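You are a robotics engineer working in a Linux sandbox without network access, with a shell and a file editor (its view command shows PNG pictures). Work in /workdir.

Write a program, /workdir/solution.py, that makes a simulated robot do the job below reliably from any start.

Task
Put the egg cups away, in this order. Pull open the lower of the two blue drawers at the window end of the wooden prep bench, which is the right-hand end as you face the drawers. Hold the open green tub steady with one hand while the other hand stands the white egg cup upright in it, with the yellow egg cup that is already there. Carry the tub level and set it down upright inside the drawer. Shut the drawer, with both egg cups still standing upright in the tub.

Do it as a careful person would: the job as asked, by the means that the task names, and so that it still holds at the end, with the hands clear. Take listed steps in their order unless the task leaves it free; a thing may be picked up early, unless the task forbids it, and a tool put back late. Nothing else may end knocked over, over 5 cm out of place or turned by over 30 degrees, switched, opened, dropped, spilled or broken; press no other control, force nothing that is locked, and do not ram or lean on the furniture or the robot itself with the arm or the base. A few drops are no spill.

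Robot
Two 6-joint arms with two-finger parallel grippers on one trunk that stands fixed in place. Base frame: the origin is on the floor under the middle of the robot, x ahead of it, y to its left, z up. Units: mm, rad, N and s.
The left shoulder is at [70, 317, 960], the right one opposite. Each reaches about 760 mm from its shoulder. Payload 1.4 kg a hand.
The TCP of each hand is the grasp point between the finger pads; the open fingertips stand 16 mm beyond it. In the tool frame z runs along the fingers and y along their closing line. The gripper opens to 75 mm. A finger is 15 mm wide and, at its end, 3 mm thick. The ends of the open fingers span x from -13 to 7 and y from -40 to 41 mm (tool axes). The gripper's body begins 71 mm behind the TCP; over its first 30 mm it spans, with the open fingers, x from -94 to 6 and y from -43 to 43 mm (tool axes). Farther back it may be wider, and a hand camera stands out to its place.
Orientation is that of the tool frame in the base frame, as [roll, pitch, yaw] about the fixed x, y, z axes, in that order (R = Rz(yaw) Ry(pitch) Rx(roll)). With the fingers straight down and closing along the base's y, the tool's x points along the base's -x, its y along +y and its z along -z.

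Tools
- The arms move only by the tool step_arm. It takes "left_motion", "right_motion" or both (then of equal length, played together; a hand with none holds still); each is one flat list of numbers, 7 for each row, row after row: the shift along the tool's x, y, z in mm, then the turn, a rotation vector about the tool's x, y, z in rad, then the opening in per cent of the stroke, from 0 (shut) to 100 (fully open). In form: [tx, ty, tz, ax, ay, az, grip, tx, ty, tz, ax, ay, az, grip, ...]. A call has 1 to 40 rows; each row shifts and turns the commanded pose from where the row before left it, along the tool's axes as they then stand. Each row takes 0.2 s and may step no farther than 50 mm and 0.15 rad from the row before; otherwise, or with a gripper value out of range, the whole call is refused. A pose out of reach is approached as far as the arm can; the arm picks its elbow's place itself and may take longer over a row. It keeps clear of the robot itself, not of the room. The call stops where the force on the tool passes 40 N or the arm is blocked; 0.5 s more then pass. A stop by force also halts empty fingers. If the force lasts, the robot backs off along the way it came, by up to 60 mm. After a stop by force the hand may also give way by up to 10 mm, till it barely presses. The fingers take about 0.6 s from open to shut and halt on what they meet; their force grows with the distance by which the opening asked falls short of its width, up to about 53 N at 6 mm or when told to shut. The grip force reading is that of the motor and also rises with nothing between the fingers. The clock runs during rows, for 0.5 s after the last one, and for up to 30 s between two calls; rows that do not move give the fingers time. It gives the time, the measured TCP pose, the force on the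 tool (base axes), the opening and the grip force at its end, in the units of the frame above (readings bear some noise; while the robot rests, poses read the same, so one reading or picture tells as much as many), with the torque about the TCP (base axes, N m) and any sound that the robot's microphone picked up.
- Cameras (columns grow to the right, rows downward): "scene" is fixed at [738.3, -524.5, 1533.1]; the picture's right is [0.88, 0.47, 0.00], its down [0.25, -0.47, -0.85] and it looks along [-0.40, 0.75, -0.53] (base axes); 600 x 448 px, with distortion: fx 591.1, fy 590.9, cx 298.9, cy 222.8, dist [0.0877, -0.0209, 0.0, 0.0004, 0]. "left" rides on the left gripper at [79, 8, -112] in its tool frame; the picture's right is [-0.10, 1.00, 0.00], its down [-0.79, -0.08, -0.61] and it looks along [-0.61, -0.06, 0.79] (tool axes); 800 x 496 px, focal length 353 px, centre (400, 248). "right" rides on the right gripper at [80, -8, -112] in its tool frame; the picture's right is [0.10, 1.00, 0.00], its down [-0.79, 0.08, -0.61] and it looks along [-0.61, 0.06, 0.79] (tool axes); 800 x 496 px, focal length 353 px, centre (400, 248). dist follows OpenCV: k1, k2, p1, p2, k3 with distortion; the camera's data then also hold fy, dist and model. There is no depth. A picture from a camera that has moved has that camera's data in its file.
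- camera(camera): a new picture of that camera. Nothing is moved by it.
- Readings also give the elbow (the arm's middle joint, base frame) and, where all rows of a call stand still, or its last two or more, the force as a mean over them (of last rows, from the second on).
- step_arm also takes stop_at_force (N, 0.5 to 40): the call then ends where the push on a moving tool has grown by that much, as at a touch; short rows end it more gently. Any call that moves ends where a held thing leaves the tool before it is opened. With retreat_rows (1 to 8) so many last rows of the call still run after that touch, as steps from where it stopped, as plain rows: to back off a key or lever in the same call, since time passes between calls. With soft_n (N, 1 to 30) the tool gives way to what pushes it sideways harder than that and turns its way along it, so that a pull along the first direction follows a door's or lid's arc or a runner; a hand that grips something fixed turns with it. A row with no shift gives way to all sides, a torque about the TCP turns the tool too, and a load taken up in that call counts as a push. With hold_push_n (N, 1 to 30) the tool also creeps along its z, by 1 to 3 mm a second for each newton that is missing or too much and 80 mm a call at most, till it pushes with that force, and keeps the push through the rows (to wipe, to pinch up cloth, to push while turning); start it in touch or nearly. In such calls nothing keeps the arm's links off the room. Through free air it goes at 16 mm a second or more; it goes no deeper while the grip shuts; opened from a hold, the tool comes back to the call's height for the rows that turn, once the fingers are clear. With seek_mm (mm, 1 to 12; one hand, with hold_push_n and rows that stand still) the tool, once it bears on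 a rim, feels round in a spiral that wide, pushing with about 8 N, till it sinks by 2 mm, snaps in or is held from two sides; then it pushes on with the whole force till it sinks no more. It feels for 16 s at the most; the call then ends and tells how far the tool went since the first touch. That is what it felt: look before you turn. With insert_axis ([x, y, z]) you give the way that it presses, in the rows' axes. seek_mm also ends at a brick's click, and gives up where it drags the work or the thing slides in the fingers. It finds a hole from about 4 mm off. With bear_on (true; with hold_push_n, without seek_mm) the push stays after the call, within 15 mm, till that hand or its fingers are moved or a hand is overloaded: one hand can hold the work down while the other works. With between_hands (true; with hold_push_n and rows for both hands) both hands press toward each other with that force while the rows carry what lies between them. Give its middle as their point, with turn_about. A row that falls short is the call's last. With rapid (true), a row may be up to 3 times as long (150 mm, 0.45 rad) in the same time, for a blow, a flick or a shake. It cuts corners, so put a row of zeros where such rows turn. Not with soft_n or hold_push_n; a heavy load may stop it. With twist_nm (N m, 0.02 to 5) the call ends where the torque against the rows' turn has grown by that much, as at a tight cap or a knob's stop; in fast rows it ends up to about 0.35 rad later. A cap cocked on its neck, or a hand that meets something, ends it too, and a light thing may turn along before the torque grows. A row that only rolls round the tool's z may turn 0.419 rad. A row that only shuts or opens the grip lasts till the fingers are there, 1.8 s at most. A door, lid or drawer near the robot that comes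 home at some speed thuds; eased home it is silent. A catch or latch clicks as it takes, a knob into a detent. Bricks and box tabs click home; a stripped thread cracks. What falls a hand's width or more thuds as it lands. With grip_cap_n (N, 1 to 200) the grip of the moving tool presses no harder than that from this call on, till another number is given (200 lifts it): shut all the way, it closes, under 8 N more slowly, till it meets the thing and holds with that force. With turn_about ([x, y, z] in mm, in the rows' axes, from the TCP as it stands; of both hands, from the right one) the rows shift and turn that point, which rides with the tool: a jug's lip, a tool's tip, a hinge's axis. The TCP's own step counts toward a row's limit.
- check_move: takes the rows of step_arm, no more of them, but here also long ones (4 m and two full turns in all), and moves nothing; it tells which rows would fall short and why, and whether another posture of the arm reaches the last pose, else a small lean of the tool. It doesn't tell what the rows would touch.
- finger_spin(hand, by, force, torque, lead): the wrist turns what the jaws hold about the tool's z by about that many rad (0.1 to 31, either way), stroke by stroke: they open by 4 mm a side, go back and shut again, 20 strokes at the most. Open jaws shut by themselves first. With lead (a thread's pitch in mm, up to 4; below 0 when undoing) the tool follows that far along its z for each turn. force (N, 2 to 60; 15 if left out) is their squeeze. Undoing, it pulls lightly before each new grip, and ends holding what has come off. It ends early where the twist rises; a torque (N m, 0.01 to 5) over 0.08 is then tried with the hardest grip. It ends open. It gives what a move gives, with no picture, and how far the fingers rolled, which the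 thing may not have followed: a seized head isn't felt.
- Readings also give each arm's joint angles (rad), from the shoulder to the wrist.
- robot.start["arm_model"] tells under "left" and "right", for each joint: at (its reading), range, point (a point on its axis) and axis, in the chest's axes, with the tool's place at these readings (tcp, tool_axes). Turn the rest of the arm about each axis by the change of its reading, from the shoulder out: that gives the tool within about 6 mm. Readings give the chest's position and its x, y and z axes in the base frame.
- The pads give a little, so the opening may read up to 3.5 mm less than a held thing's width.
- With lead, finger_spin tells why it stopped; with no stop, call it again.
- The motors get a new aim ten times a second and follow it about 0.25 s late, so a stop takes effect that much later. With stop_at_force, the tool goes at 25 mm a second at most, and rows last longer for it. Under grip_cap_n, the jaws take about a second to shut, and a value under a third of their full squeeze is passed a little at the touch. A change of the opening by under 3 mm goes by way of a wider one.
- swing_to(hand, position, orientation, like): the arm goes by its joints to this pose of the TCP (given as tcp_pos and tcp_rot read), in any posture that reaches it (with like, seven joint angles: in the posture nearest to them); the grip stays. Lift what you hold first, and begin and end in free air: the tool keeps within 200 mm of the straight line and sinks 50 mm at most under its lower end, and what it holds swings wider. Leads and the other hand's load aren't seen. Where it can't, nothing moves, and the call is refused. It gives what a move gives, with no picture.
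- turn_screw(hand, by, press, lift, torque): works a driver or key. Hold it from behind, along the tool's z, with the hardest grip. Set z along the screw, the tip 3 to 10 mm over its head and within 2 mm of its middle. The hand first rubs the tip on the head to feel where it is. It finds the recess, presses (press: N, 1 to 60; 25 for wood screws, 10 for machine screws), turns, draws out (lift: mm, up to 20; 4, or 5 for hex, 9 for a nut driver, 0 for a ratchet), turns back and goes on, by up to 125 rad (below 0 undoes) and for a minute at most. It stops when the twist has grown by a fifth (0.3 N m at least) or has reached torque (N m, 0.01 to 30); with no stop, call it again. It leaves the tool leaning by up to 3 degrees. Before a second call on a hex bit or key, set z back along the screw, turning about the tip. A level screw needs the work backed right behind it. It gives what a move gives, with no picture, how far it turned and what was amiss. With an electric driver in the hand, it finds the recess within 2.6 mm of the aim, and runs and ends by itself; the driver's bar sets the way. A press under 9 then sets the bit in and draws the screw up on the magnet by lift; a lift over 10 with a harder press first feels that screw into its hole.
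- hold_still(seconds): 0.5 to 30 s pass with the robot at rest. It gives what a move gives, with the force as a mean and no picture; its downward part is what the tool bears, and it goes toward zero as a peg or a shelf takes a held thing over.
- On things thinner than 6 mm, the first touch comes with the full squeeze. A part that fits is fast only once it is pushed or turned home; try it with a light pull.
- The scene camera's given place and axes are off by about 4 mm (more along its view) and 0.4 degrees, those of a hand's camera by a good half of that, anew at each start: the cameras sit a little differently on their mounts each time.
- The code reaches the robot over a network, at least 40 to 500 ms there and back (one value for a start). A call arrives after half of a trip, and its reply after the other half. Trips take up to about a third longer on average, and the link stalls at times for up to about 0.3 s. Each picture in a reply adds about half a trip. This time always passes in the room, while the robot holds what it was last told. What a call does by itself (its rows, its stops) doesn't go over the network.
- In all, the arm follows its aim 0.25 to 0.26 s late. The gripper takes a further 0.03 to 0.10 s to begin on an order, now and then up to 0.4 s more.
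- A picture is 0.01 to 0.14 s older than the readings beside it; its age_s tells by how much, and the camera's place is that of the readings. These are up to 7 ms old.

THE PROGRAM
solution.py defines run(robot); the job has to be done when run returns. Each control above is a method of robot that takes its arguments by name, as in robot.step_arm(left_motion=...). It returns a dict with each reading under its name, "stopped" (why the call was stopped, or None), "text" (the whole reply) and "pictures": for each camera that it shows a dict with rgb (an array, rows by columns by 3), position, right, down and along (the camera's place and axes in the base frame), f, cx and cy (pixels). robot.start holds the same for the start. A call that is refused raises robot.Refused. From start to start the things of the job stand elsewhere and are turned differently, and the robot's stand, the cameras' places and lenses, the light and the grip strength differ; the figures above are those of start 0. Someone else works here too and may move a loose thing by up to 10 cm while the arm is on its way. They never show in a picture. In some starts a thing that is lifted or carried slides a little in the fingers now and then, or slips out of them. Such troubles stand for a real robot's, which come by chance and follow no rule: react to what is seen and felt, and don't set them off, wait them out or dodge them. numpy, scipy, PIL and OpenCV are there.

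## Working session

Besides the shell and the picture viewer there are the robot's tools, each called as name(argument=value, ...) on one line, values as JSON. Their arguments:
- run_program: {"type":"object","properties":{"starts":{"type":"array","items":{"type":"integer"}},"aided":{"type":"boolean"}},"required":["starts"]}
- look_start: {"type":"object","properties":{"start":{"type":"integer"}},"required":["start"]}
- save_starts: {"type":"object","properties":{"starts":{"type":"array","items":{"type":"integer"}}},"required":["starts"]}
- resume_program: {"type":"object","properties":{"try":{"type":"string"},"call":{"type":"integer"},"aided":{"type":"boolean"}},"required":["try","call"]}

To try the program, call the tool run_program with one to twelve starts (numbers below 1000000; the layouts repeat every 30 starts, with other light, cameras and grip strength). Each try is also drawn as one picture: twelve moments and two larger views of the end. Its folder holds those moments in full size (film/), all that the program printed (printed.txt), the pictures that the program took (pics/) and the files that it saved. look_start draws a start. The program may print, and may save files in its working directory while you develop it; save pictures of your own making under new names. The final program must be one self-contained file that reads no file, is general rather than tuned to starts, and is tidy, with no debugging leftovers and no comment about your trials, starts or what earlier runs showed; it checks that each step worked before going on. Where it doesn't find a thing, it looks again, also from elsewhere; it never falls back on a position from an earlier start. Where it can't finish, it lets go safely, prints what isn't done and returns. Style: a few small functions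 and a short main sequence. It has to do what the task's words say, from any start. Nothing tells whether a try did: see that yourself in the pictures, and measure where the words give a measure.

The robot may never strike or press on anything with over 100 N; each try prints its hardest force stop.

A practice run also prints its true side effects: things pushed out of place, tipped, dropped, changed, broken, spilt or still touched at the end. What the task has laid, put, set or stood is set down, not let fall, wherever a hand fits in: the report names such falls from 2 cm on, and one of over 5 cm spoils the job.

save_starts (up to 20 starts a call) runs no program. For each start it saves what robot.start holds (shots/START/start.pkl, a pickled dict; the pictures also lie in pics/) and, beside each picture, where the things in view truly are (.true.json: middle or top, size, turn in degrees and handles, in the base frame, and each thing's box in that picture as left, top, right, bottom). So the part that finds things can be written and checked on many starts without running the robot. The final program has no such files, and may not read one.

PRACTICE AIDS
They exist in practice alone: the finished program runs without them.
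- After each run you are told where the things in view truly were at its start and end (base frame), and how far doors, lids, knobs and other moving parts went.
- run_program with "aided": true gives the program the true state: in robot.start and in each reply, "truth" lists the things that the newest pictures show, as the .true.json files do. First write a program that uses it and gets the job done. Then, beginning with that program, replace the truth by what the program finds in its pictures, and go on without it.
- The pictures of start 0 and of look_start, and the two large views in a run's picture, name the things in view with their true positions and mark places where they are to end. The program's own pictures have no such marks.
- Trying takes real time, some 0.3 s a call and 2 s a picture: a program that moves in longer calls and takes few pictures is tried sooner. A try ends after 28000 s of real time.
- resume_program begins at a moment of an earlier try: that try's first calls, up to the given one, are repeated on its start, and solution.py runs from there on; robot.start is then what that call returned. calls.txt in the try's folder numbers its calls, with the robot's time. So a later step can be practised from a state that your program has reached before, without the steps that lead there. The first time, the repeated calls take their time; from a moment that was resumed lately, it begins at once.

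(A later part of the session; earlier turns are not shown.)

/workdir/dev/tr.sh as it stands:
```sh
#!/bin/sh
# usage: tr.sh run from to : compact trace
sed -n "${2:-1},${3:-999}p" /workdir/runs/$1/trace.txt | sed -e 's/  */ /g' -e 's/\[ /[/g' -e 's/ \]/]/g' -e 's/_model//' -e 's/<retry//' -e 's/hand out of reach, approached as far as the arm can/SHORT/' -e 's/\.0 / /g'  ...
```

```bash
cd /workdir; cat src/a_core.py src/b_vision.py
```

```text
"""Put the egg cups away: open the drawer, fill the tub, stow the tub, shut the drawer.

Units are mm and degrees, poses are 4 x 4 matrices. The bench's frame lies on the floor under the
handle of the shut drawer, the tub's and a cup's under their middles; x points away from the robot.
"""
import itertools

import cv2
import numpy as np
from numpy.linalg import inv, norm
from scipy.spatial import ConvexHull
from scipy.spatial.transform import Rotation

BENCH_TOP, SLAB_UNDERSIDE, SLAB_FRONT, BENCH_END = 880, 841, 6, -299
FACE_X, LEG_Y, LEG_WIDTH, DRAWER_PITCH = 40, -275, 57, 434
LOWER_BAR, UPPER_BAR, BAR_HALF, BAR_RADIUS, POST_Y = 638, 772, 84, 6, 64
PANEL_BACK, PANEL_BOTTOM, PANEL_TOP, PANEL_HALF = 58, 571, 703, 215
BOX_FRONT, BOX_SIDE, BOX_FLOOR, BOX_TOP = 70, 194, 598, 680
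TUB_HALF, TUB_CORNER, TUB_HEIGHT, TUB_FLOOR = np.array([58.0, 83.0]), 18, 55, 4
CUP_RADIUS, CUP_MOUTH, CUP_FOOT, CUP_HEIGHT = 26.3, 22.5, 11.8, 37
CUP_BOWL = (13, 8.5), (18.5, 12), (22, 16), (24.3, 22), (CUP_RADIUS, 36)
FINGER = [[x, y, 18] for x in (-8, 8) for y in (-2, 5)] + [[x, y, -62] for x in (-40, 9) for y in (-2, 26)]
PALM = list(itertools.product((-60, 12), (-50, 50), (-60, -100)))
CAMERA = [79, 0, -112]
PLINTH = np.array([[-100, -430, 790], [150, 430, 852]])
SIDE = {"left": 1, "right": -1}
STROKE = 75.0


class Trouble(Exception):
    """A step of the job has not worked."""


def check(condition, trouble):
    if not condition:
        raise Trouble(trouble)


def retry(step, *args, freeing=()):
    """Take a step. Where it does not work, free the hands and take it anew, a few times."""
    for _ in range(4):
        try:
            return step(*args)
        except Trouble as trouble:
            print("Trying again:", trouble)
            for arm in freeing:
                free(arm)
    return step(*args)


# ---------------------------------------------------------------- poses

def shift(x=0.0, y=0.0, z=0.0):
    pose = np.eye(4)
    pose[:3, 3] = x, y, z
    return pose


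def spin(vector):
    pose = np.eye(4)
    pose[:3, :3] = Rotation.from_rotvec(vector, degrees=True).as_matrix()
    return pose


def spin_between(start, end):
    """The rotation vector from one pose to another, in the axes of the first."""
    return Rotation.from_matrix(start[:3, :3].T @ end[:3, :3]).as_rotvec(degrees=True)


def apply(pose, points):
    return np.asarray(points, float) @ pose[:3, :3].T + pose[:3, 3]


def distance(start, end):
    return norm((end - start)[:3, 3])


def upright(point, heading):
    return shift(*point) @ spin([0, 0, heading])


def heading_of(pose):
    return np.degrees(np.arctan2(pose[1, 0], pose[0, 0]))


def lean_of(pose):
    return np.degrees(np.arccos(np.clip(pose[2, 2], -1, 1)))


def tool(point, heading, pitch, roll=0.0):
    """A hand at the point, whose fingers point along the heading and slope down by the pitch."""
    return upright(point, heading) @ spin([0, pitch + 90, 0]) @ spin([0, 0, roll])


def blend(start, end, part):
    pose = start @ spin(part * spin_between(start, end))
    pose[:3, 3] += part * (end - start)[:3, 3]
    return pose


# ---------------------------------------------------------------- arms

def shoulder(hand):
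    return np.array([60.0, 300.0 * SIDE[hand], 960.0])


def bearing(hand, point):
    x, y = (np.asarray(point) - shoulder(hand))[:2]
    return np.degrees(np.arctan2(y, x))


def slack(hand, pose):
    """About how many mm the arm has to spare at the pose: in reach, in its joints, to the plinth."""
    wrist = apply(pose, [-44, 0, -166.3])
    plane = spin([0, 0, bearing(hand, wrist)])[:3, :3]
    across, _, along = (plane.T @ pose[:3, :3]).T
    slope = np.arctan2(along[0], along[2]) % (2 * np.pi)
    knuckle = wrist - 74 * plane @ [np.sin(slope), 0, np.cos(slope)]
    out, _, up = plane.T @ (knuckle - shoulder(hand)) - [20, 0, 0]
    span = np.hypot(out, up)
    bend = np.arccos(np.clip((span ** 2 - 264 ** 2 - 252 ** 2) / (2 * 264 * 252), -1, 1))
    lift = np.arctan2(out, up) - np.arctan2(252 * np.sin(bend), 264 + 252 * np.cos(bend))
    roll = np.arccos(np.clip(across @ [np.cos(slope), 0, -np.sin(slope)], -1, 1))
    spare = min(2.0 - lift, 2.75 - bend, 1.5 - abs(slope - lift - bend - 0.24),
                1.3 - abs(np.arcsin(np.clip(along[1], -1, 1))), 2.0 - roll)
    hull = np.vstack([apply(pose, [CAMERA] + [[-44, 0, -z] for z in (90, 130, 166)]), (wrist + knuckle) / 2, knuckle])
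    gaps = norm(hull - np.clip(hull, *PLINTH), axis=1) - [36, 68, 68, 68, 64, 54]
    return min(516 - span, 200 * spare, gaps.min())


class Arm:
    """One arm. Its poses are the readings, corrected by what its camera has shown of known things."""

    def __init__(self, robot, hand):
        self.robot, self.hand, self.side = robot, hand, SIDE[hand]
        self.home = tool([290, 320 * self.side, 1040], 7 - 8 * self.side, 70)
        self.errors, self.opening = (np.eye(4), np.eye(4)), STROKE
        self.load, self.rest = None, None  # a held thing's pose in the hand, and where it can be set down
        self.take(robot.start)
        self.command = self.reading

    def take(self, reply):
        self.reading = shift(*reply[self.hand + "_tcp_pos"])
        self.reading[:3, :3] = Rotation.from_euler("xyz", reply[self.hand + "_tcp_rot"]).as_matrix()
        self.width = reply[self.hand + "_gripper_width"]

    @property
    def pose(self):
        return self.errors[0] @ self.reading @ self.errors[1]

    def as_read(self, pose):
        return inv(self.errors[0]) @ pose @ inv(self.errors[1])

    def calibrate(self, seen, true):
        """Correct the arm's poses, given a thing's pose as its camera saw it and as it truly is."""
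        pose = true @ inv(seen) @ self.pose
        self.errors = shift(*(pose - self.reading)[:3, 3]), spin(spin_between(self.reading, pose))

    def spare(self, *poses):
        return min(slack(self.hand, self.as_read(pose)) for pose in poses)

    def choose(self, options, poses_for=lambda pose: [pose], spare=18):
        """The first option whose poses are well in reach, or else the one that comes nearest to it."""
        return max(options, key=lambda option: min(spare, self.spare(*poses_for(option))))

    def look(self):
        return View(self.robot.camera(camera=self.hand)["pictures"][self.hand], self)

    def drive(self, knots, speed, rest=1, **options):
        """Lead the command through the knots, starting and ending gently. Tells what ended the move."""
        knots = [self.command, *knots]
        lengths = [max(distance(a, b), 4.5 * norm(spin_between(a, b)), 1e-6) for a, b in zip(knots, knots[1:])]
        marks = np.cumsum([0] + lengths)
        count = int(np.ceil(marks[-1] / (0.2 * speed)))
        steps = np.array([1 / 3, 2 / 3] + [1] * (count - 1) + [2 / 3, 1 / 3] if count > 1 else [1])
        places = np.interp(np.cumsum(steps) / steps.sum() * marks[-1], marks, range(len(knots)))
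        path = [blend(knots[int(p)], knots[min(int(p) + 1, len(lengths))], p % 1) for p in places] + [knots[-1]] * rest
        for first in range(0, len(path), 40):
            rows = []
            for pose in path[first:first + 40]:
                rows += [*(inv(self.command) @ pose)[:3, 3], *np.radians(spin_between(self.command, pose)),
                         100 * self.opening / STROKE]
                self.command = pose
            reply = self.robot.step_arm(**{self.hand + "_motion": [float(x) for x in rows]}, **options)
            self.take(reply)
            if reply["stopped"] or "short" in reply["text"]:
                self.command = self.reading
                return "blocked" if reply["stopped"] else "short"
        return "done"

    def move(self, *goals, speed=150, **options):
        """Move through the goals, leading by as much as the soft joints give at the start."""
        sag, droop = shift(*(self.command - self.reading)[:3, 3]), spin(spin_between(self.reading, self.command))
        return self.drive([sag @ self.as_read(goal) @ droop for goal in goals], speed, **options)

    def go(self, *goals, speed=150, within=4.0):
        """Move freely through the goals, then make up for what is missed of the last. Tells whether it is there."""
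        miss = np.inf
        for _ in range(4):
            if self.move(*goals, speed=speed) == "blocked":
                return False
            goals, before = goals[-1:], miss
            miss = max(distance(goals[0], self.pose), 2 * norm(spin_between(self.pose, goals[0])))
            if miss < within or miss > max(10, 0.85 * before):
                break
        return distance(goals[0], self.pose) < 2 * within + 2

    def press(self, *goals, speed, until=None):
        """Move through the goals against a resistance, then take the strain off where the hand has got to."""
        sag = shift(*(self.command - self.reading)[:3, 3])
        self.move(*goals, speed=speed)
        if until is not None:
            self.move(until, speed=25, stop_at_force=14)
        self.drive([sag @ self.reading], speed)

    def grip(self, opening, force=200):
        """Set the jaws' opening; 0 squeezes with the force. Tells the width at which they halt."""
        self.opening = opening
        self.drive([self.command], 100, rest=3, grip_cap_n=force)
        return self.width


# ---------------------------------------------------------------- seeing
# A model gives, for an eye in the thing's frame, points on the thing's edges. Each comes with a second
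# point further along the edge and with the change of colour from the edge's left to its right.

BLUER, GREENER, WARMER = np.array([-2.0, 0, 2]), np.array([-3.0, 3, 0]), np.array([6.5, 0, -4])
MORE_RED, MORE_BLUE = np.array([4.0, 0, 0]), np.array([0, 0, 4.0])


def edge(start, end, change, count):
    points, way = np.linspace(start, end, count), np.subtract(end, start)
    return np.stack([points, points + way / norm(way), [change] * count], 1)


def loop(half, corner, height):
    """Points round a level rectangle with round corners."""
    angles = np.linspace(0, 2 * np.pi, 48, endpoint=False) + np.pi / 48
    rays = np.stack([np.cos(angles), np.sin(angles)], 1)
    return np.insert(np.sign(rays) * (half - corner) + corner * rays, 2, height, axis=1)


def outline(points, eye, change, count):
    """The outline of a convex thing as the eye sees it, at even steps, with the outside on its right."""
    rays = (points - eye) / norm(points - eye, axis=1)[:, None]
    axis = rays.mean(0)
    right = np.cross(axis, [0, 0, 1])
    flat = rays @ np.transpose([right, np.cross(right, axis)]) / (rays @ axis)[:, None]
    order = ConvexHull(flat).vertices
    order = [*order, order[0]]
    marks = np.cumsum([0, *norm(np.diff(rays[order], axis=0), axis=1)])
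    places = (np.arange(count)[:, None] + [0, 0.2]) * marks[-1] / count
    line = np.stack([np.interp(places, marks, column) for column in points[order].T], -1)
    return np.concatenate([line, np.tile(change, (count, 1, 1))], 1)


def near_side(edges, eye):
    """The edges of a level loop that are turned to the eye."""
    return edges[np.sum(np.cross(edges[:, 1] - edges[:, 0], [0, 0, 1]) * (eye - edges[:, 0]), 1) > 0]


def bar_model(eye, y=0, z=LOWER_BAR, count=24):
    middle, half = np.array([0, y, z]), np.array([0, BAR_HALF, 0])
    side = np.cross(half, eye - middle)
    side *= BAR_RADIUS / norm(side)
    edges = []
    for way in (1, -1):
        edges.append(edge(middle + way * (side - half), middle + way * (side + half), BLUER, count))
        edges.append(edge(middle + way * (half + side / 2), middle + way * (half - side / 2), BLUER, count // 8))
    return np.vstack(edges)


def bench_model(eye):
    slab = SLAB_FRONT if eye[2] > SLAB_UNDERSIDE else FACE_X
    inner = FACE_X + (LEG_WIDTH if eye[1] > LEG_Y + LEG_WIDTH else 0)
    return np.vstack([
        edge([slab, 700, SLAB_UNDERSIDE], [slab, LEG_Y + 40, SLAB_UNDERSIDE], BLUER, 50),
        edge([FACE_X, -PANEL_HALF, PANEL_BOTTOM], [FACE_X, 700, PANEL_BOTTOM], BLUER, 50),
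        edge([FACE_X, LEG_Y, 800], [FACE_X, LEG_Y, 150], BLUER, 36),
        edge([inner, LEG_Y + LEG_WIDTH, 150], [inner, LEG_Y + LEG_WIDTH, 480], BLUER, 12),
        *(bar_model(eye, y, z, 8 if y else 24) for y in (0, DRAWER_PITCH) for z in (LOWER_BAR, UPPER_BAR))])


def panel_model(eye):
    lines = [(FACE_X, PANEL_TOP, MORE_BLUE), (PANEL_BACK, PANEL_TOP, WARMER), (FACE_X, PANEL_BOTTOM, BLUER)]
    return np.vstack([edge([x, -PANEL_HALF, z], [x, PANEL_HALF, z], change, 80)
                      for x, z, change in lines if z == PANEL_TOP or eye[0] < x])


def tub_model(eye):
    shell = np.vstack([loop(TUB_HALF + 2, TUB_CORNER + 2, TUB_HEIGHT), loop(TUB_HALF - 3, 15, 2)])
    mouth = near_side(outline(loop(TUB_HALF, TUB_CORNER, TUB_HEIGHT), eye, MORE_RED, 70), eye)
    return np.vstack([outline(shell, eye, -GREENER, 110), mouth[mouth[:, 0, 2] < eye[2] - 3]])


def cup_model(eye):
    bowl = outline(np.vstack([loop(radius, radius, z) for radius, z in CUP_BOWL]), eye, WARMER, 60)
    foot = outline(np.vstack([loop(CUP_FOOT, CUP_FOOT, z) for z in (0, 9)]), eye, WARMER, 24)
    mouth = outline(loop(CUP_MOUTH, CUP_MOUTH, CUP_HEIGHT - 0.5), eye, 0.6 * MORE_BLUE, 40)
    steep = eye[2] > 0.7 * norm(eye[:2])
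    return np.vstack([bowl[bowl[:, 0, 2] > 12], foot[foot[:, 0, 2] < (-1 if steep else 4)], near_side(mouth, eye)])


def cup_in_tub_model(eye):
    rim = outline(loop(CUP_RADIUS, CUP_RADIUS, CUP_HEIGHT - 1), eye, -MORE_RED, 44)
    return np.vstack([rim, near_side(outline(loop(CUP_MOUTH, CUP_MOUTH, CUP_HEIGHT - 0.5), eye, 0.6 * MORE_RED, 50), eye)])


class View:
    """A picture without distortion and without the gripper, and the geometry of its camera."""

    def __init__(self, picture, arm=None):
        lens = np.array([[picture["f"], 0, picture["cx"]], [0, picture.get("fy", picture["f"]), picture["cy"]], [0, 0, 1.0]])
        correction = arm.pose @ inv(arm.reading) if arm else np.eye(4)
        self.focus, self.eye = picture["f"], apply(correction, picture["position"])
        self.matrix = lens @ [picture["right"], picture["down"], picture["along"]] @ correction[:3, :3].T
        rgb = cv2.undistort(picture["rgb"].astype(np.float32), lens, np.float64(picture.get("dist", [0] * 5)))
        self.log = np.log(cv2.GaussianBlur(rgb, (0, 0), 0.6) + 15)
        for way in (1, -1) if arm else ():
            finger = [[x, way * (arm.width / 2 + y), z] for x, y, z in FINGER]
            for part in finger, PALM:
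                outline = cv2.convexHull(np.int32(self.project(apply(arm.pose, part))))
                cv2.fillConvexPoly(self.log, outline, [np.nan] * 3)

    def project(self, points):
        rays = (points - self.eye) @ self.matrix.T
        return rays[..., :2] / np.maximum(rays[..., 2:], 1)

    def across(self, poses, edges):
        """The pixels of the edges' points at the poses, and the directions to the edges' right, as complex numbers."""
        cameras = np.float32(self.matrix @ (shift(*-self.eye) @ poses)[:, :3])
        points = np.float32(np.insert(edges[:, :2], 3, 1, axis=2)).transpose(1, 2, 0)
        here, ahead = ((rays[:, 0] + 1j * rays[:, 1]) / np.maximum(rays[:, 2], 1) for rays in cameras @ points[:, None])
        return here, 1j * (ahead - here) / (abs(ahead - here) + 1e-9)

    def colours(self, pixels):
        """The logarithms of red, green and blue at the pixels; nan where hidden."""
        return cv2.remap(self.log, np.float32(pixels.real), np.float32(pixels.imag), cv2.INTER_LINEAR, borderValue=[np.nan] * 3)

    def contrast(self, pixels, step, edges):
        """How much the colour changes across the pixels as it should at the edges."""
        return np.einsum("knc,nc->kn", self.colours(pixels + step) - self.colours(pixels - step), np.float32(edges[:, 2]))


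def varied(guess, pivot, changes):
    """The guess changed by x, y, z, a turn about itself, and two tilts about the pivot."""
    changes = np.atleast_2d(changes)
    turns = Rotation.from_rotvec(changes[:, 3:4] * [0, 0, 1], degrees=True)
    tilts = Rotation.from_rotvec(changes[:, [4, 5, 5]] * [1, 1, 0], degrees=True)
    poses = np.tile(guess, (len(changes), 1, 1))
    poses[:, :3, :3] = (tilts * turns).as_matrix() @ guess[:3, :3]
    poses[:, :3, 3] = pivot + tilts.apply(guess[:3, 3] + changes[:, :3] - pivot)
    return poses


def fit(view, model, guess, spread, grain, pivot=None):
    """Search round the guess, from the grain in mm down to pixels, then snap the model to the edges.

    Gives the pose as seen, that pose without tilt and change of height, and the share of edges that match."""
    random, spread, best = np.random.default_rng(0), np.array(spread, float), np.zeros((1, 6))

    def posed(changes):
        return varied(guess, view.eye if pivot is None else pivot, changes * spread)

    def drawn(change, edges):
        """The edges' pixels and normals, and how far each of the six changes moves them across."""
        pixels, normals = view.across(posed(change + 0.02 * np.eye(7, 6, -1)), edges)
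        return pixels[0], normals[0], ((pixels[1:] - pixels[0]) * normals[0].conj()).real / 0.02

    for stage, blur in enumerate([1, 0.7, 0.5, 0.4, 0.3, 0.22, 0.16, 0.1]):
        eye = apply(inv(posed(best[0])[0]), view.eye)
        edges = model(eye)
        scale = view.focus / norm(edges[:, 0].mean(0) - eye)
        width = float(max(grain * blur * scale, 1.2))
        pixels, _, slopes = drawn(best[0], edges)
        slopes = slopes[:, ~np.isnan(view.colours(pixels[None])[0, :, 0])] / (0.4 * width)
        scatter = inv(slopes @ slopes.T / max(slopes.shape[1], 1) + 1.5 * np.eye(6)) if stage else np.eye(6)
        steps = random.multivariate_normal(np.zeros(6), scatter, 900 if stage else 6000)
        trials = np.vstack([best, random.choice(best, len(steps)) + steps])
        pixels, normals = view.across(posed(trials), edges)
        scores = np.nan_to_num(np.tanh(view.contrast(pixels, width * normals, edges))).mean(1)
        best = trials[np.argsort(0.004 * np.sum(trials ** 2, 1) - scores)[:30]]

    change = best[0]
    for reach in np.array([4, 2, 1, 1]) * np.clip(width / 3, 0.7, 2.5) + 0.5:
        edges, steps = model(apply(inv(posed(change)[0]), view.eye)), np.linspace(-reach, reach, 21)
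        pixels, normals, slopes = drawn(change, edges)
        profiles = view.contrast(pixels + steps[:, None] * normals, max(1, 0.6 * scale) * normals, edges)
        shown, profiles = ~np.isnan(profiles).any(0), np.nan_to_num(profiles)
        weights = np.clip(profiles - 0.7 * profiles.max(0), 0, None) + 1e-9
        misses, sure = steps @ weights / weights.sum(0), shown & (profiles.max(0) > 0.25)
        for _ in range(3):
            trust = sure / (1 + (3 * misses / reach) ** 2)
            step = inv(slopes * trust @ slopes.T + 2 * np.eye(6)) @ (slopes * trust @ misses - 2 * change)
            change, misses = change + step, misses - step @ slopes
    matches = np.sum(sure & (abs(misses) < max(1.5, 1.2 * scale))) / max(shown.sum(), 0.35 * len(edges))
    return (*posed(change * [[1] * 6, [1, 1, 0, 1, 0, 0]]), matches)


def hollowness(view, mouths):
    """How much each point looks like the middle of a white cup's mouth: grey, and darker than all round it."""
    ring = Rotation.from_rotvec(np.outer(range(0, 360, 30), [0, 0, 1]), degrees=True).apply([1, 0, 0])
    inside, rim, around = (view.colours(view.project(mouths[:, None] + radius * ring) @ [1, 1j]) for radius in (11, 27, 40))
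    grey = np.nan_to_num(np.interp(np.ptp(inside, axis=2).max(1), (0.3, 0.9), (1, 0)))
    wood = np.mean((around @ BLUER < -0.3) | (around[..., 0] > 5.5), 1)
    depths = np.nan_to_num(np.minimum(rim, around)[..., 0] - inside[..., 0].mean(1, keepdims=True))
    return grey * wood * np.clip(np.sort(depths, 1)[:, 1:4].mean(1), 0, 0.8)


def cup_spots(view, bench):
    """The places on the bench where a white cup may stand, the likeliest first."""
    mouths = apply(bench, np.mgrid[15:330:3, BENCH_END:600:3, :1].reshape(3, -1).T + [0, 0, BENCH_TOP + CUP_HEIGHT])
    scores = hollowness(view, mouths)
    while scores.max() > 0.13:
        mouth = mouths[scores.argmax()]
        scores[norm(mouths - mouth, axis=1) < 2 * CUP_RADIUS] = 0
        yield shift(*mouth) @ shift(z=-CUP_HEIGHT)


def see_cup(view, guess, spread):
    """The white cup near the guess, as seen and as it stands on the bench; None if it is not there."""
    seen, level, matches = fit(view, cup_model, guess, [spread, spread, 5, 1, 1, 1], 3 + spread / 4)
    mouths = apply(seen, np.mgrid[-9:10:3, -9:10:3, :1].reshape(3, -1).T + [0, 0, CUP_HEIGHT])
    print("spot", hollowness(view, mouths).max())
    return (seen, level) if matches > 0.25 and matches + hollowness(view, mouths).max() > 0.7 else None
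```

```bash
cd /workdir; cat src/c_steps.py
```

```text
# ---------------------------------------------------------------- handling

PULL, PULL_NEEDED, TUB_FLARE, TUB_DROOP, CUP_PINCH = 395, 275, 4.5, 2.5, 32
YELLOW_PLACE, WHITE_PLACE = shift(5, -25, TUB_FLOOR), shift(-4, 46, TUB_FLOOR)
HANDOVER, MEETING = upright([450, 40, 905], 5), upright([450, 0, 815], 40)


def vantage(arm, point, away, heading=None, pitches=range(58, 31, -3)):
    """A pose from which the hand's camera sees the point clear of the fingers, from about so far away."""
    heading = bearing(arm.hand, point) if heading is None else heading
    return arm.choose([tool(point, heading, pitch) @ shift(0.34 * far - 79, -8 * arm.side, 112 - 0.94 * far)
                       for far in range(away, away + 260, 25) for pitch in pitches])


def clear_of(bench, pose, gap):
    """The pose, drawn back if need be to the gap's distance from the bench's front."""
    return shift(*min(0, -gap - (inv(bench) @ pose)[0, 3]) * bench[:3, 0]) @ pose


def take_up(arm, thing, force, widths):
    """Shut the jaws on a thing that stands at the given pose."""
    load = inv(arm.pose) @ thing
    check(widths[0] < arm.grip(0, force) < widths[1], f"the {arm.hand} hand has missed its grip")
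    arm.load, arm.rest = load, thing


def carry(arm, *poses, speed=90, within=6):
    """Take the held thing through the poses."""
    arm.go(*[pose @ inv(arm.load) for pose in poses], speed=speed, within=within)
    check(arm.width > 1, f"what the {arm.hand} hand held has slipped out")


def touch_down(arm, step, count):
    """Lower the hand in steps till it no longer follows. Gives the command that takes the strain off again."""
    sag = shift(*(arm.command - arm.reading)[:3, 3])
    for _ in range(count):
        arm.drive([shift(*step) @ arm.command], 30)
        if (sag @ arm.reading - arm.command)[2, 3] > 7:
            break
    return sag @ arm.reading


def set_down(arm, place, margin):
    """Lower the held thing, from the margin on by touch. Let go and rise clear."""
    carry(arm, shift(z=50) @ place, shift(z=margin) @ place, speed=55, within=margin / 4)
    arm.drive([touch_down(arm, place[:3, :3] @ [-1.5, 0, -6], int(0.35 * margin))], 30)
    print("down", (inv(place) @ arm.pose @ arm.load)[:3, 3])
    arm.grip(max(24, arm.width + 9))
    arm.load = None
    arm.move(shift(z=50) @ arm.pose @ shift(z=-10), speed=55)


def free(arm):
    """Set down what the hand holds, and bring the hand home."""
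    if arm.load is not None and arm.width > 1:
        held = arm.pose @ arm.load
        carry(arm, *[shift(z=BENCH_TOP + 45 - pose[2, 3]) @ pose @ shift(-15) for pose in (held, arm.rest)])
        set_down(arm, arm.rest, 24)
    elif arm.opening == 0:
        arm.grip(30 if arm.width < 20 else STROKE)
    arm.load = None
    arm.go(shift(z=max(0, 1000 - arm.pose[2, 3])) @ arm.pose @ shift(z=-20), arm.home, within=15)


# ---------------------------------------------------------------- the drawer

def find_bench(arms):
    for turn in 0, 20, -20:
        for arm in arms:
            arm.go(shift(z=0 if turn else 110) @ arm.pose, shift(x=abs(turn)) @ arm.home @ spin([0, 0, turn]), within=15)
        fits = [fit(arm.look(), bench_model, upright([520, 80, 0], 15), [70, 220, 7, 22, 2.5, 2.5], 40) for arm in arms]
        (_, first, _), (_, second, _) = fits
        if min(matches for *_, matches in fits) > 0.6 and distance(first, second) < 110:
            bench = blend(first, second, 0.5)
            for arm, (seen, *_) in zip(arms, fits):
                arm.calibrate(seen, bench)
            return bench
    raise Trouble("the bench's drawers were not found")


def with_rise(grip):
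    return [shift(x=0.15 * rise, z=rise) @ grip for rise in (0, 50, 100)]


class Drawer:
    """The lower drawer at the bench's right-hand end, worked by the nearer arm."""

    def __init__(self, arms, bench):
        self.arm = min(arms, key=lambda arm: norm(bench[:3, 3] - shoulder(arm.hand)))
        self.bench, self.pulled, self.bar_limit, self.errors, self.lost = bench, 0, PULL, self.arm.errors, False

    def grip_at(self, point, pitches):
        grips = [self.bench @ tool(point, 0, pitch, 90 * self.arm.side) for pitch in pitches]
        return self.arm.choose(grips, with_rise, spare=32)

    def bar(self, pulled):
        return self.grip_at([-pulled, 0, LOWER_BAR], range(42, int(np.clip(43 + pulled / 3, 43, 95)), 2))

    def panel(self, pulled):
        return self.grip_at([(FACE_X + BOX_FRONT) / 2 - pulled, -45, BOX_TOP + 2], range(86, 97, 2))

    def route(self, grip):
        """The way down to a grip: from the front while the drawer is nearly shut, else from above."""
        if self.pulled < 150:
            return self.bench @ tool([-170, 0, 900], 0, 65, 63 * self.arm.side), grip @ shift(z=-120)
        return shift(x=50, z=270) @ grip, with_rise(grip)[-1]

    def sight(self):
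        """Correct the arm's poses by the look of the bench's front, and see how far the handle is out."""
        view = self.arm.look()
        seen, _, matches = fit(view, bench_model, self.bench, [14, 14, 8, 3, 3, 3], 14)
        check(matches > 0.45, "the bench's front is not where it should be")
        self.arm.calibrate(seen, self.bench)
        self.errors = self.arm.errors
        if self.lost:
            bar, _, matches = fit(view, bar_model, seen @ shift(-self.pulled), [30, 30, 0.5, 0.3, 0.1, 0.1], 6)
            check(matches > 0.5, "the drawer's handle was not found")
            self.pulled, self.lost = -(inv(seen) @ bar)[0, 3], False
            print("handle out", self.pulled)

    def measure(self):
        """See how far the drawer's front is out."""
        seen, _, matches = fit(self.arm.look(), panel_model, self.bench @ shift(-self.pulled), [25, 20, 5, 1, 1.5, 1.5], 12)
        check(matches > 0.45, "the drawer's front was not found")
        print("front", self.pulled, FACE_X - apply(inv(self.bench) @ seen, [FACE_X, 0, PANEL_TOP])[0])
        self.pulled, self.lost = FACE_X - apply(inv(self.bench) @ seen, [FACE_X, 0, PANEL_TOP])[0], False

    def take_hold(self, hold):
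        arm = self.arm
        arm.errors, arm.opening = self.errors, 38 if hold == self.bar else 62
        arm.move(*self.route(hold(self.pulled)))
        if self.pulled < 150:
            self.sight()
        else:
            self.measure()
        grip = hold(self.pulled)
        arm.go(grip @ shift(z=-45), speed=80)
        if self.pulled < 150:
            self.sight()
        self.lost = True
        check(arm.go(grip, speed=60) and 6 < arm.grip(0) < 36, "the hand missed the drawer")

    def slide(self, hold, goal, speed):
        """Take hold, slide the drawer towards the goal as far as the arm reaches, let go and draw back."""
        arm = self.arm
        try:
            self.take_hold(hold)
            start, path = arm.pose, [hold(pulled) for pulled in np.linspace(self.pulled, goal, 28)[1:]]
            path = itertools.takewhile(lambda pose: arm.spare(*with_rise(pose)) > 4, path)
            arm.press(*path, speed=speed, until=None if goal else hold(-35))
            self.pulled -= (arm.pose - start)[:3, 3] @ self.bench[:3, 0]
            print("pulled", self.pulled, arm.width)
            check(arm.width > 6, "the drawer slipped from the fingers")
            self.lost = self.pulled < 150
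        finally:
            arm.grip(37 if hold == self.bar else 56)
            high, near = self.route(arm.pose)
            arm.move(near)
            if self.pulled < 150:
                self.sight()
            arm.move(high)
        check(goal or self.pulled < 7, "the drawer is still ajar")

    def open(self):
        retry(self.slide, self.bar, PULL, 80)
        self.bar_limit = self.pulled
        if self.pulled < PULL - 70:
            retry(self.slide, self.panel, PULL, 60)
        self.arm.go(self.arm.home, within=15)
        check(self.pulled > PULL_NEEDED, "the drawer is not open far enough")

    def shut(self):
        retry(self.slide, self.panel, max(self.bar_limit - 75, 175), 55)
        retry(self.slide, self.bar, 0, 55)
        self.arm.go(self.arm.home, within=15)

    def place_for_tub(self, arm):
        """Where the tub goes: with room for the hand in front of it and behind it, and in the arm's reach."""
        backs = np.linspace((self.pulled - 196) / 2, max(self.pulled - 240, 48), 6)
        return arm.choose([self.bench @ shift(-back, -25, BOX_FLOOR) for back in backs], lambda tub: [wall_grip(arm, tub, 38)])


# ---------------------------------------------------------------- the tub

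def wall_grip(arm, tub, pitch):
    """A pinch on the end wall at the arm's side, as deep as the pitch of the fingers allows."""
    wall = shift(0, (TUB_HALF[1] - 1) * arm.side, np.interp(pitch, (36, 44), (38, 28)))
    return tub @ wall @ spin([-TUB_FLARE * arm.side, 0, 0]) @ tool([0, 0, 0], 0, pitch)


def see_tub(view, guess, spread, grain):
    seen, level, matches = fit(view, tub_model, guess, spread, grain)
    check(matches > 0.6, "the tub is not where it should be")
    return seen, level


def find_tub(robot, arm, bench):
    guess, spread = bench @ shift(120, 0, BENCH_TOP), [80, 110, 3, 12, 0.5, 0.5]
    _, tub, matches = fit(View(robot.camera(camera="scene")["pictures"]["scene"]), tub_model, guess, spread, 14)
    if matches > 0.6:
        return tub
    arm.go(vantage(arm, guess[:3, 3], 420), within=15)
    view = arm.look()
    arm.go(arm.home, within=15)
    return see_tub(view, guess, spread, 14)[1]


def pinch_tub(arm, tub, stow, held=False):
    """Look at the tub from near by, and pinch the end wall on the arm's side."""
    arm.opening = 30
    arm.go(vantage(arm, apply(tub, [0, 55 * arm.side, 40]), 250, heading_of(tub)), within=10)
    seen, level = see_tub(arm.look(), tub, [40, 40, 8, 8, 3, 3], 16)
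    tub = tub if held else level
    arm.calibrate(seen, tub)
    pitch = arm.choose(range(50, 35, -2), lambda p: [wall_grip(arm, pose, p) for pose in (shift(z=35) @ tub, *stow)])
    grip = wall_grip(arm, tub, pitch)
    arm.go(shift(z=44) @ grip @ shift(z=-25))
    arm.calibrate(see_tub(arm.look(), tub, [7, 7, 6, 2.5, 2, 2], 9)[0], tub)
    arm.go(shift(z=8) @ grip @ shift(z=-25), grip, speed=50, within=3)
    take_up(arm, tub, 200, (1, 6))
    print("pitch", pitch, "width", arm.width)


def follow_tub(arm):
    """See how far the tub has slid down in the fingers, and allow for that."""
    held = arm.pose @ arm.load
    seen, _, matches = fit(arm.look(), tub_model, held, [9, 6, 16, 1.5, 1, 1], 14, arm.pose[:3, 3])
    slid = (held - seen)[2, 3] if matches > 0.45 else 0
    print("slid", slid)
    if slid > 6:
        arm.load = arm.load @ shift(z=-slid)
    return slid


def fetch_tub(robot, left, right, bench, stow):
    """Bring the tub, in the right hand, to where both hands reach it. The left hands it over if need be."""
    tub = find_tub(robot, left, bench)
    arm = max((right, left), key=lambda arm: min(0, arm.spare(wall_grip(arm, tub, 36))))
    pinch_tub(arm, tub, [stow] if arm is right else [])
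    lifted = shift(z=25) @ arm.rest
    carry(arm, lifted)
    check(follow_tub(arm) < 9, "the tub has slid in the fingers")
    if arm is left:
        carry(left, lifted @ shift(x=-150), HANDOVER)
        follow_tub(left)
        pinch_tub(right, left.pose @ left.load @ spin([TUB_DROOP, 0, 0]), [stow], held=True)
        left.grip(30)
        left.load, right.rest, lifted = None, stow, right.pose @ right.load
        left.move(shift(z=8) @ left.pose @ shift(z=-30), shift(z=55) @ left.pose @ shift(z=-70), speed=70)
        left.go(left.home, within=15)
    meeting = clear_of(bench, MEETING, 120)
    carry(right, lifted @ shift(x=-60), shift(z=HANDOVER[2, 3] - MEETING[2, 3]) @ meeting, meeting)


def check_cups(arm, tub, **how):
    """Look into the tub, from further off if need be, for two cups that stand upright."""
    for away in 260, 330:
        arm.go(vantage(arm, apply(tub, [0, 0, 40]), away, **how), within=10)
        view = arm.look()
        seen = fit(view, tub_model, tub, [18, 18, 12, 4, 3, 3], 14)[0]
        fits = [fit(view, cup_in_tub_model, seen @ place, [12, 12, 1, 1, 0.01, 0.01], 7) for place in (YELLOW_PLACE, WHITE_PLACE)]
        print("cups", [[(inv(seen) @ cup)[:3, 3], matches] for cup, _, matches in fits])
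        if min(matches for *_, matches in fits) > 0.65 and distance(fits[0][0], fits[1][0]) > 1.5 * CUP_RADIUS:
            return
    raise Trouble("two upright egg cups are not seen in the tub")


def stow_tub(arm, stow, bench):
    clear = clear_of(bench, stow, 95)
    carry(arm, clear @ shift(-15, 0, MEETING[2, 3] - BOX_FLOOR), clear @ shift(z=110), stow @ shift(z=50), within=15)
    follow_tub(arm)
    set_down(arm, stow, 30)
    arm.move(shift(z=50) @ clear @ inv(stow) @ arm.pose, speed=70)
    check_cups(arm, stow, heading=heading_of(stow), pitches=range(73, 31, -3))
    arm.go(shift(z=120) @ arm.pose, arm.home, within=15)


# ---------------------------------------------------------------- the white cup

def find_cup(arm, bench):
    for place in (110, 240), (110, 60), (110, 420), (240, 200), (130, -100):
        arm.go(vantage(arm, apply(bench, [*place, BENCH_TOP + CUP_HEIGHT]), 350, pitches=range(58, 45, -3)), within=15)
        view = arm.look()
        for spot in itertools.islice(cup_spots(view, bench), 4):
            if found := see_cup(view, spot, 12):
                return found[1]
    raise Trouble("the white egg cup was not found")


def cup_grip(arm, cup):
    """A grip across the cup's bowl, flatter for a far cup."""
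    point = apply(cup, [0, 0, CUP_PINCH])
    return arm.choose([tool(point, bearing(arm.hand, point), pitch) for pitch in range(50, 35, -1)], spare=10)


def sight_cup(arm, pose, cup, spread):
    """Look at the cup from the pose, and correct the arm's poses by it. Its x then points away from the arm."""
    arm.go(pose, within=8)
    found = see_cup(arm.look(), cup, spread)
    check(found, "the white egg cup is not where it was")
    arm.calibrate(*found)
    return upright(found[1][:3, 3], bearing(arm.hand, found[1][:3, 3]))


def draw_nearer(arm, cup, by):
    """Lay the back of a finger across the mouth of a far cup, and slide the cup towards the arm."""
    rests = [tool([ahead, -2, CUP_HEIGHT + 7], -10, pitch, 90) for ahead, pitch in ((18, 16), (14, 15), (10, 14))]
    arm.grip(6)
    cup = sight_cup(arm, cup @ shift(-45, 0, 30) @ rests[0], cup, 12)
    rest = arm.choose(rests, lambda rest: [cup @ rest])
    print("spare", arm.spare(cup @ rest), 16)
    check(arm.spare(cup @ rest) > 2, "the white egg cup is out of reach")
    arm.move(cup @ shift(-6, 0, 22) @ rest, cup @ shift(z=14) @ rest, speed=50)
    arm.look()
    touch_down(arm, [0, 0, -6], 8)
    arm.look()
    arm.drive([shift(*-by * cup[:3, 0]) @ arm.command], 35)
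    arm.look()
    arm.move(shift(z=70) @ arm.pose, speed=50)


def fetch_cup(arm, bench):
    for _ in range(3):
        arm.opening = STROKE
        cup = find_cup(arm, bench)
        cup = sight_cup(arm, vantage(arm, apply(cup, [0, 0, CUP_HEIGHT]), 210, pitches=range(58, 45, -3)), cup, 14)
        if arm.spare(cup_grip(arm, cup)) > 9:
            break
        draw_nearer(arm, cup, min(95, (inv(bench) @ cup)[0, 3] - 45))
    cup = sight_cup(arm, shift(z=12) @ cup_grip(arm, cup) @ shift(z=-35), cup, 6)
    grip = cup_grip(arm, cup)
    print("spare", arm.spare(grip), np.degrees(np.arcsin(-grip[2, 2])))
    arm.go(shift(z=12) @ grip @ shift(z=-35), grip, speed=50, within=2.5)
    take_up(arm, cup, 25, (42, 58))


def stand_cup(left, right, bench):
    """The left hand stands the white cup in the tub, which the right holds still."""
    follow_tub(right)
    tub, left.opening = right.pose @ right.load, STROKE
    left.go(vantage(left, apply(tub, [0, 30, 40]), 230), within=10)
    left.calibrate(see_tub(left.look(), tub, [22, 22, 14, 4, 3, 3], 18)[0], tub)
    errors = left.errors
    fetch_cup(left, bench)
    left.errors = errors
    place = tub @ WHITE_PLACE @ spin([0, 0, bearing("left", tub[:3, 3]) - heading_of(tub)])
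    carry(left, left.pose @ left.load @ shift(-12, 0, 28), shift(z=95) @ place, shift(z=70) @ place, within=12)
    left.calibrate(see_tub(left.look(), tub, [12, 12, 10, 3, 2.5, 2.5], 12)[0], tub)
    set_down(left, place, 12)
    check_cups(left, tub)
    left.go(left.home, within=15)


# ---------------------------------------------------------------- the job

def run(robot):
    arms = left, right = Arm(robot, "left"), Arm(robot, "right")
    undone = ["opening the drawer", "standing the egg cup in the tub", "stowing the tub", "shutting the drawer"]
    try:
        bench = find_bench(arms)
        drawer = Drawer(arms, bench)
        drawer.open()
        undone.pop(0)
        stow = drawer.place_for_tub(right)
        retry(fetch_tub, robot, left, right, bench, stow, freeing=(right, left))
        retry(stand_cup, left, right, bench, freeing=[left])
        undone.pop(0)
        if drawer.arm is right:
            right.errors = drawer.errors[0], right.errors[1]
        stow_tub(right, stow, bench)
        undone.pop(0)
        drawer.shut()
    except (Trouble, robot.Refused) as trouble:
        print(f"Stopped: {trouble}. Not done: {', '.join(undone)}.")
        for arm in arms:
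            free(arm)
```

```bash
cd /workdir; ls runs/019_start97 runs/019_start97/pics | head -60; sh dev/tr.sh 019_start97 25 75 220
```

```text
runs/019_start97:
calls.txt
film
film.png
log.pkl
pics
printed.txt
solution.py
trace.txt

runs/019_start97/pics:
000_left.json
000_left.png
000_right.json
000_right.png
000_scene.json
000_scene.png
004_left.json
004_left.png
005_right.json
005_right.png
008_right.json
008_right.png
011_right.json
011_right.png
024_scene.json
024_scene.png
026_right.json
026_right.png
029_right.json
029_right.png
036_right.json
036_right.png
040_right.json
040_right.png
042_left.json
042_left.png
045_right.json
045_right.png
047_left.json
047_left.png
050_right.json
050_right.png
052_left.json
052_left.png
055_right.json
055_right.png
057_left.json
057_left.png
060_right.json
060_right.png
062_left.json
062_left.png
 #19 47.3 r go<pinch_tub<fetch_tub [597 -140 1017] w 30.3 
 #20 [pic 5 right] egg[635, 224, 898] t0 y126 lau[670, -80, 907] t0 y90 egg[685, -105, 902] t0 y90.0
 fit tub q 1.00 seen [673.1 -92.2 879.1] head 0.6 lean 1.2 d [-10. 16.7 -0.9]
 #21 49.8 r go<pinch_tub<fetch_tub [655 -156 972] w 30.3 
 #22 [pic 6 right] egg[635, 224, 898] t0 y126 lau[670, -80, 907] t0 y90 egg[685, -105, 902] t0 y90.0
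 fit tub q 1.00 seen [669.6 -98.2 882.2] head -0.2 lean 0.5 d [-0.9 -3.9 2.2]
 #23 53.2 r go<pinch_tub<fetch_tub [673 -159 914] w 30.3 
 #24 54.8 r grip<take_up<pinch_tub [674 -159 915] w 2.2 
>> pitch 42 width 2.20
 #25 56.5 r go<carry<fetch_tub [670 -161 928] w 2.2 
 #26 57.5 r go<carry<fetch_tub [671 -160 931] w 2.2 
 #27 58.5 r go<carry<fetch_tub [675 -159 943] w 2.2 
 #28 [pic 7 right] egg[635, 224, 898] t0 y126 lau[671, -79, 935] t0 y90 egg[686, -105, 930] t0 y90.0
 fit tub q 0.96 seen [670.3 -88.3 910.] head 0.6 lean 0.6 d [-1.9 5.7 1.4]
>> slid -1.36
 #29 64.2 r go<carry<fetch_tub [509 -50 860] w 2.1 
 #30 65.2 r go<carry<fetch_tub [503 -46 850] w 2.1 
 #31 [pic 8 right] egg[635, 224, 898] t0 y126 lau[446, 10, 819] t24 y127 egg[424, -10, 801] t48 y167.0
 fit tub q 0.49 seen [444.6 8.2 810.8] head 42.1 lean 1.1 d [-4.3 7.9 -4.6]
>> slid 4.57
 #32 69.2 l go<stand_cup [376 59 947] w 75.2 
 #33 [pic 9 left] egg[635, 224, 898] t0 y126 lau[446, 10, 818] t24 y127 egg[423, -10, 801] t48 y166.0
 fit tub q 0.50 seen [448.7 -14.7 791.9] head 36.7 lean 4.9 d [-0.2 -15. -23.5]
>> Trying again: the tub is not where it should be
 #34 73.5 l go<free [289 321 1041] w 75.2 
 #35 [pic 10 right] egg[635, 224, 898] t0 y126 lau[445, 10, 818] t24 y128 egg[423, -10, 800] t48 y166.0
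 fit tub q 0.54 seen [443.4 7.8 810.2] head 42.2 lean 1.1 d [-5.5 7.5 -5.2]
>> slid 5.20
 #36 77.4 l go<stand_cup [376 62 950] w 75.2 
 #37 [pic 11 left] egg[635, 224, 898] t0 y126 lau[445, 10, 818] t24 y128 egg[423, -10, 800] t49 y166.0
 fit tub q 0.51 seen [445.7 -13.3 791.5] head 37.1 lean 3.3 d [-3.2 -13.6 -23.9]
>> Trying again: the tub is not where it should be
 #38 81.7 l go<free [290 322 1039] w 75.2 
 #39 [pic 12 right] egg[635, 224, 898] t0 y126 lau[445, 10, 817] t24 y128 egg[423, -10, 800] t49 y166.0
 fit tub q 0.30 seen [439.6 3.3 812.4] head 42.5 lean 0.5 d [-9.3 3. -3.]
>> slid 0
 #40 85.6 l go<stand_cup [377 59 953] w 75.2 
 #41 [pic 13 left] egg[635, 224, 898] t0 y126 lau[445, 10, 817] t24 y128 egg[422, -10, 800] t49 y166.0
 fit tub q 0.53 seen [441. -7.6 791.2] head 36.9 lean 3.7 d [-7.9 -7.9 -24.2]
>> Trying again: the tub is not where it should be
 #42 89.9 l go<free [288 324 1038] w 75.2 
 #43 [pic 14 right] egg[635, 224, 898] t0 y126 lau[444, 10, 817] t24 y128 egg[422, -10, 799] t49 y166.0
 fit tub q 0.51 seen [444.7 9.4 809.7] head 42.5 lean 1.2 d [-4.1 9.1 -5.8]
>> slid 5.76
 #44 93.8 l go<stand_cup [379 60 950] w 75.2 
 #45 [pic 15 left] egg[635, 224, 898] t0 y126 lau[444, 10, 817] t24 y128 egg[422, -10, 799] t49 y166.0
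 fit tub q 0.50 seen [445.7 -15.2 790.4] head 37 lean 2.9 d [-3.2 -15.5 -25.]
>> Trying again: the tub is not where it should be
 #46 98.1 l go<free [288 321 1038] w 75.2 
 #47 [pic 16 right] egg[635, 224, 898] t0 y126 lau[444, 10, 816] t24 y128 egg[422, -10, 799] t49 y166.0
 fit tub q 0.51 seen [445.8 10.6 809.1] head 42.8 lean 1.2 d [-3.1 10.2 -6.3]
```

```bash
cd /workdir; cat dev/hook.py; cat dev/logm.py; cat dev/mk.sh; cat dev/tr.sh
```

```text
# ---- development wrapper
import pickle as _pk, sys as _sys, builtins as _b
_LOG=[]; _run=run; _TR=[]; _print=_b.print; _fit=fit
np.set_printoptions(precision=1,suppress=True,linewidth=200)
def _fmt(a): return ' '.join('%.2f'%x if isinstance(x,(float,np.floating)) else _fmt(x) if isinstance(x,list) else str(x) for x in a)
def print(*a):
    _TR.append('>> '+_fmt(a))
    if _sys._getframe(1).f_code.co_name in('run','retry'): _print(_fmt(a))
def fit(view,model,guess,spread,grain,*a,**k):
    r=_fit(view,model,guess,spread,grain,*a,**k); name=getattr(model,'__name__','?')
    _LOG[-1][3].setdefault('fits',[]).append((name,guess,list(spread),grain,r,apply(r[0],model(apply(inv(r[0]),view.eye))[:,0])))
    _TR.append('   fit %s q %.2f seen %s head %.1f lean %.1f d %s'%(name,r[2],r[0][:3,3],heading_of(r[0]),lean_of(r[0]),(r[0]-guess)[:3,3]))
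    return r
class _Spy:
    def __init__(s,r): s.r=r; s.start=r.start; s.Refused=r.Refused; s.last=r.start; s.truth=r.start.get('truth'); s.n=0
    def __getattr__(s,name):
        f=getattr(s.r,name)
        def g(**kw):
            fr=_sys._getframe(1); st=[]
            while fr and fr.f_code.co_name!='run': st.append(fr.f_code.co_name); fr=fr.f_back
            r=f(**kw); s.truth=r.get('truth',s.truth); s.n+=1
            arm=_sys._getframe(1).f_locals.get('self')
            if name=='camera':
                corr=arm.pose@inv(arm.reading) if isinstance(arm,Arm) else np.eye(4)
                _LOG.append(('%d:%s'%(len(_LOG),'<'.join(st[1:3])),kw['camera'],r['pictures'][kw['camera']],dict(truth=s.truth,corr=corr,last={k:v for k,v in s.last.items() if k not in('pictures','left','right','scene','truth')})))
                tr=' '.join('%s%s t%s y%s'%(t['name'][:3],[round(c) for c in t['centre']],t.get('tilt'),t.get('yaw')) for t in r.get('truth') or [] if t['name'] in('egg cup','laundry pod tub'))
                _TR.append('  #%d [pic %d %s] %s'%(s.n,len(_LOG)-1,kw['camera'],tr))
            elif name!='check_move':
                s.last=r; h='left' if 'left_motion' in kw else 'right'; lag=''
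                if isinstance(arm,Arm): lag=str(np.round(np.array(r[h+'_tcp_pos'])-arm.command[:3,3],1))
                extra=[l for l in r['text'].split('\n') if not l.startswith(('left_','right_','clock','chest','left joints','right joints'))]
                _TR.append(_fmt(['  #%d %.1f %s %s'%(s.n,r['clock'],h[0],'<'.join([x for x in st[1:] if x not in('move',)][:3])),np.array(r[h+'_tcp_pos']).round().astype(int),'lag',lag,'w',str(r[h+'_gripper_width']),r['stopped'] or '',*extra]))
            return r
        return g
def run(robot):
    try: _run(_Spy(robot))
    finally:
        for x in _LOG:
            x[2]['rgb']=cv2.imencode('.png',x[2]['rgb'])[1]
        _pk.dump(_LOG,open('log.pkl','wb')); open('trace.txt','w').write('\n'.join(_TR)+'\n')
import sys; sys.path[:0]=['/workdir/dev']
from data import *
# usage: logm.py cols scale run:idx,idx|tagword ...
cols,sc=int(sys.argv[1]),float(sys.argv[2]); ims=[]
for a in sys.argv[3:]:
    run,_,ids=a.partition(':')
    for d,n,X in logs(run):
        for i,x in enumerate(X):
            if ids and not any(str(i)==k if k.isdigit() else (int(k.split('-')[0])<=i<=int(k.split('-')[1])) if k[0].isdigit() else k in x[0] for k in ids.split(',')): continue
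            v=view(x); im=x[2]['rgb'].copy() if x[1]!='scene' else v.rgb; t=''
            for f in x[3].get('fits',[]):
                t+=' %.2f'%f[4][2]
                for p in v.project(f[5]): cv2.circle(im,np.int32(np.clip(p,-9,900)*8),10,(255,0,0),-1,cv2.LINE_AA,3)
            ims.append(label(cv2.resize(im[:400],None,fx=sc,fy=sc,interpolation=cv2.INTER_AREA),'%d %s%s'%(n,x[0][:14],t)))
mont(ims,cols)
#!/bin/sh
cd /workdir; cat src/a_core.py src/b_vision.py src/c_steps.py > solution.py
[ "$1" = final ] || cat dev/hook.py >> solution.py
python -c "import ast;ast.parse(open('solution.py').read())"
#!/bin/sh
# usage: tr.sh run from to : compact trace
sed -n "${2:-1},${3:-999}p" /workdir/runs/$1/trace.txt | sed -e 's/  */ /g' -e 's/\[ /[/g' -e 's/ \]/]/g' -e 's/_model//' -e 's/<retry//' -e 's/hand out of reach, approached as far as the arm can/SHORT/' -e 's/\.0 / /g' -e 's/lag \[[^]]*\] //' | cut -c1-${4:-170}
```

```bash
cd /workdir; python dev/logm.py 2 0.8 '019_start97:6-9'; cat runs/019_start97/printed.txt | head -30; grep -n "" runs/019_start97/trace.txt | sed -n 38,46p | cut -c1-260
```

```text
Trying again: the tub is not where it should be
Trying again: the tub is not where it should be
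Trying again: the tub is not where it should be
Trying again: the tub is not where it should be
Stopped: the tub is not where it should be. Not done: standing the egg cup in the tub, stowing the tub, shutting the drawer.
38:   fit tub_model q 0.96 seen [670.3 -88.3 910. ] head 0.6 lean 0.6 d [-1.9  5.7  1.4]
39:>> slid -1.36
40:  #29 64.2 r go<carry<fetch_tub [509 -50 860] lag [ 0.2 -5.  -0.5] w 2.1 
41:  #30 65.2 r go<carry<fetch_tub [503 -46 850] lag [-0.7 -4.5 -0.2] w 2.1 
42:  #31 [pic 8 right] egg[635, 224, 898] t0 y126.0 lau[446, 10, 819] t24 y127.0 egg[424, -10, 801] t48 y167.0
43:   fit tub_model q 0.49 seen [444.6   8.2 810.8] head 42.1 lean 1.1 d [-4.3  7.9 -4.6]
44:>> slid 4.57
45:  #32 69.2 l go<stand_cup<retry [376  59 947] lag [-1.6  4.4  0. ] w 75.2 
46:  #33 [pic 9 left] egg[635, 224, 898] t0 y126.0 lau[446, 10, 818] t24 y127.0 egg[423, -10, 801] t48 y166.0
```

View /workdir/dev/m.png

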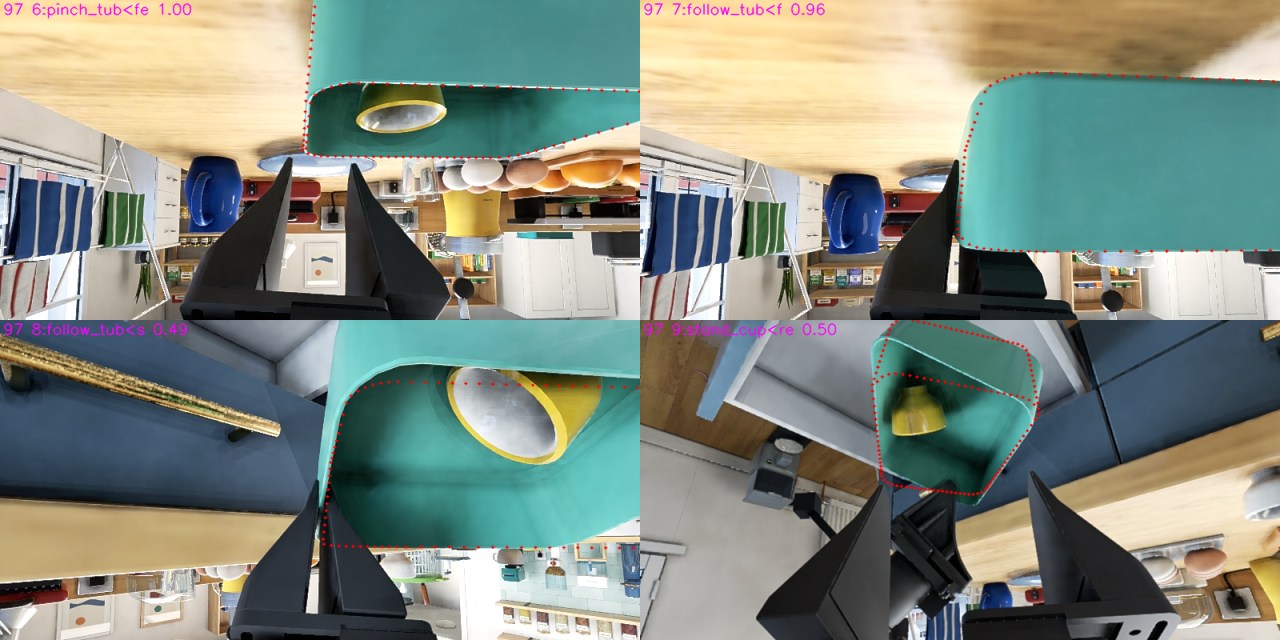

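```bash
cd /workdir; ls runs/019_start97/film; sed -n 28,40p runs/019_start97/calls.txt | cut -c1-900
```

```text
00_0s.png
01_13s.png
02_21s.png
03_36s.png
04_43s.png
05_57s.png
06_64s.png
07_82s.png
08_98s.png
09_112s.png
10_120s.png
11_131s.png
28 58.5 s camera
29 64.2 s step_arm
30 65.2 s step_arm
31 65.2 s camera
32 69.2 s step_arm
33 69.2 s camera
34 73.5 s step_arm
35 73.5 s camera
36 77.4 s step_arm
37 77.5 s camera
38 81.7 s step_arm
39 81.8 s camera
40 85.6 s step_arm
```

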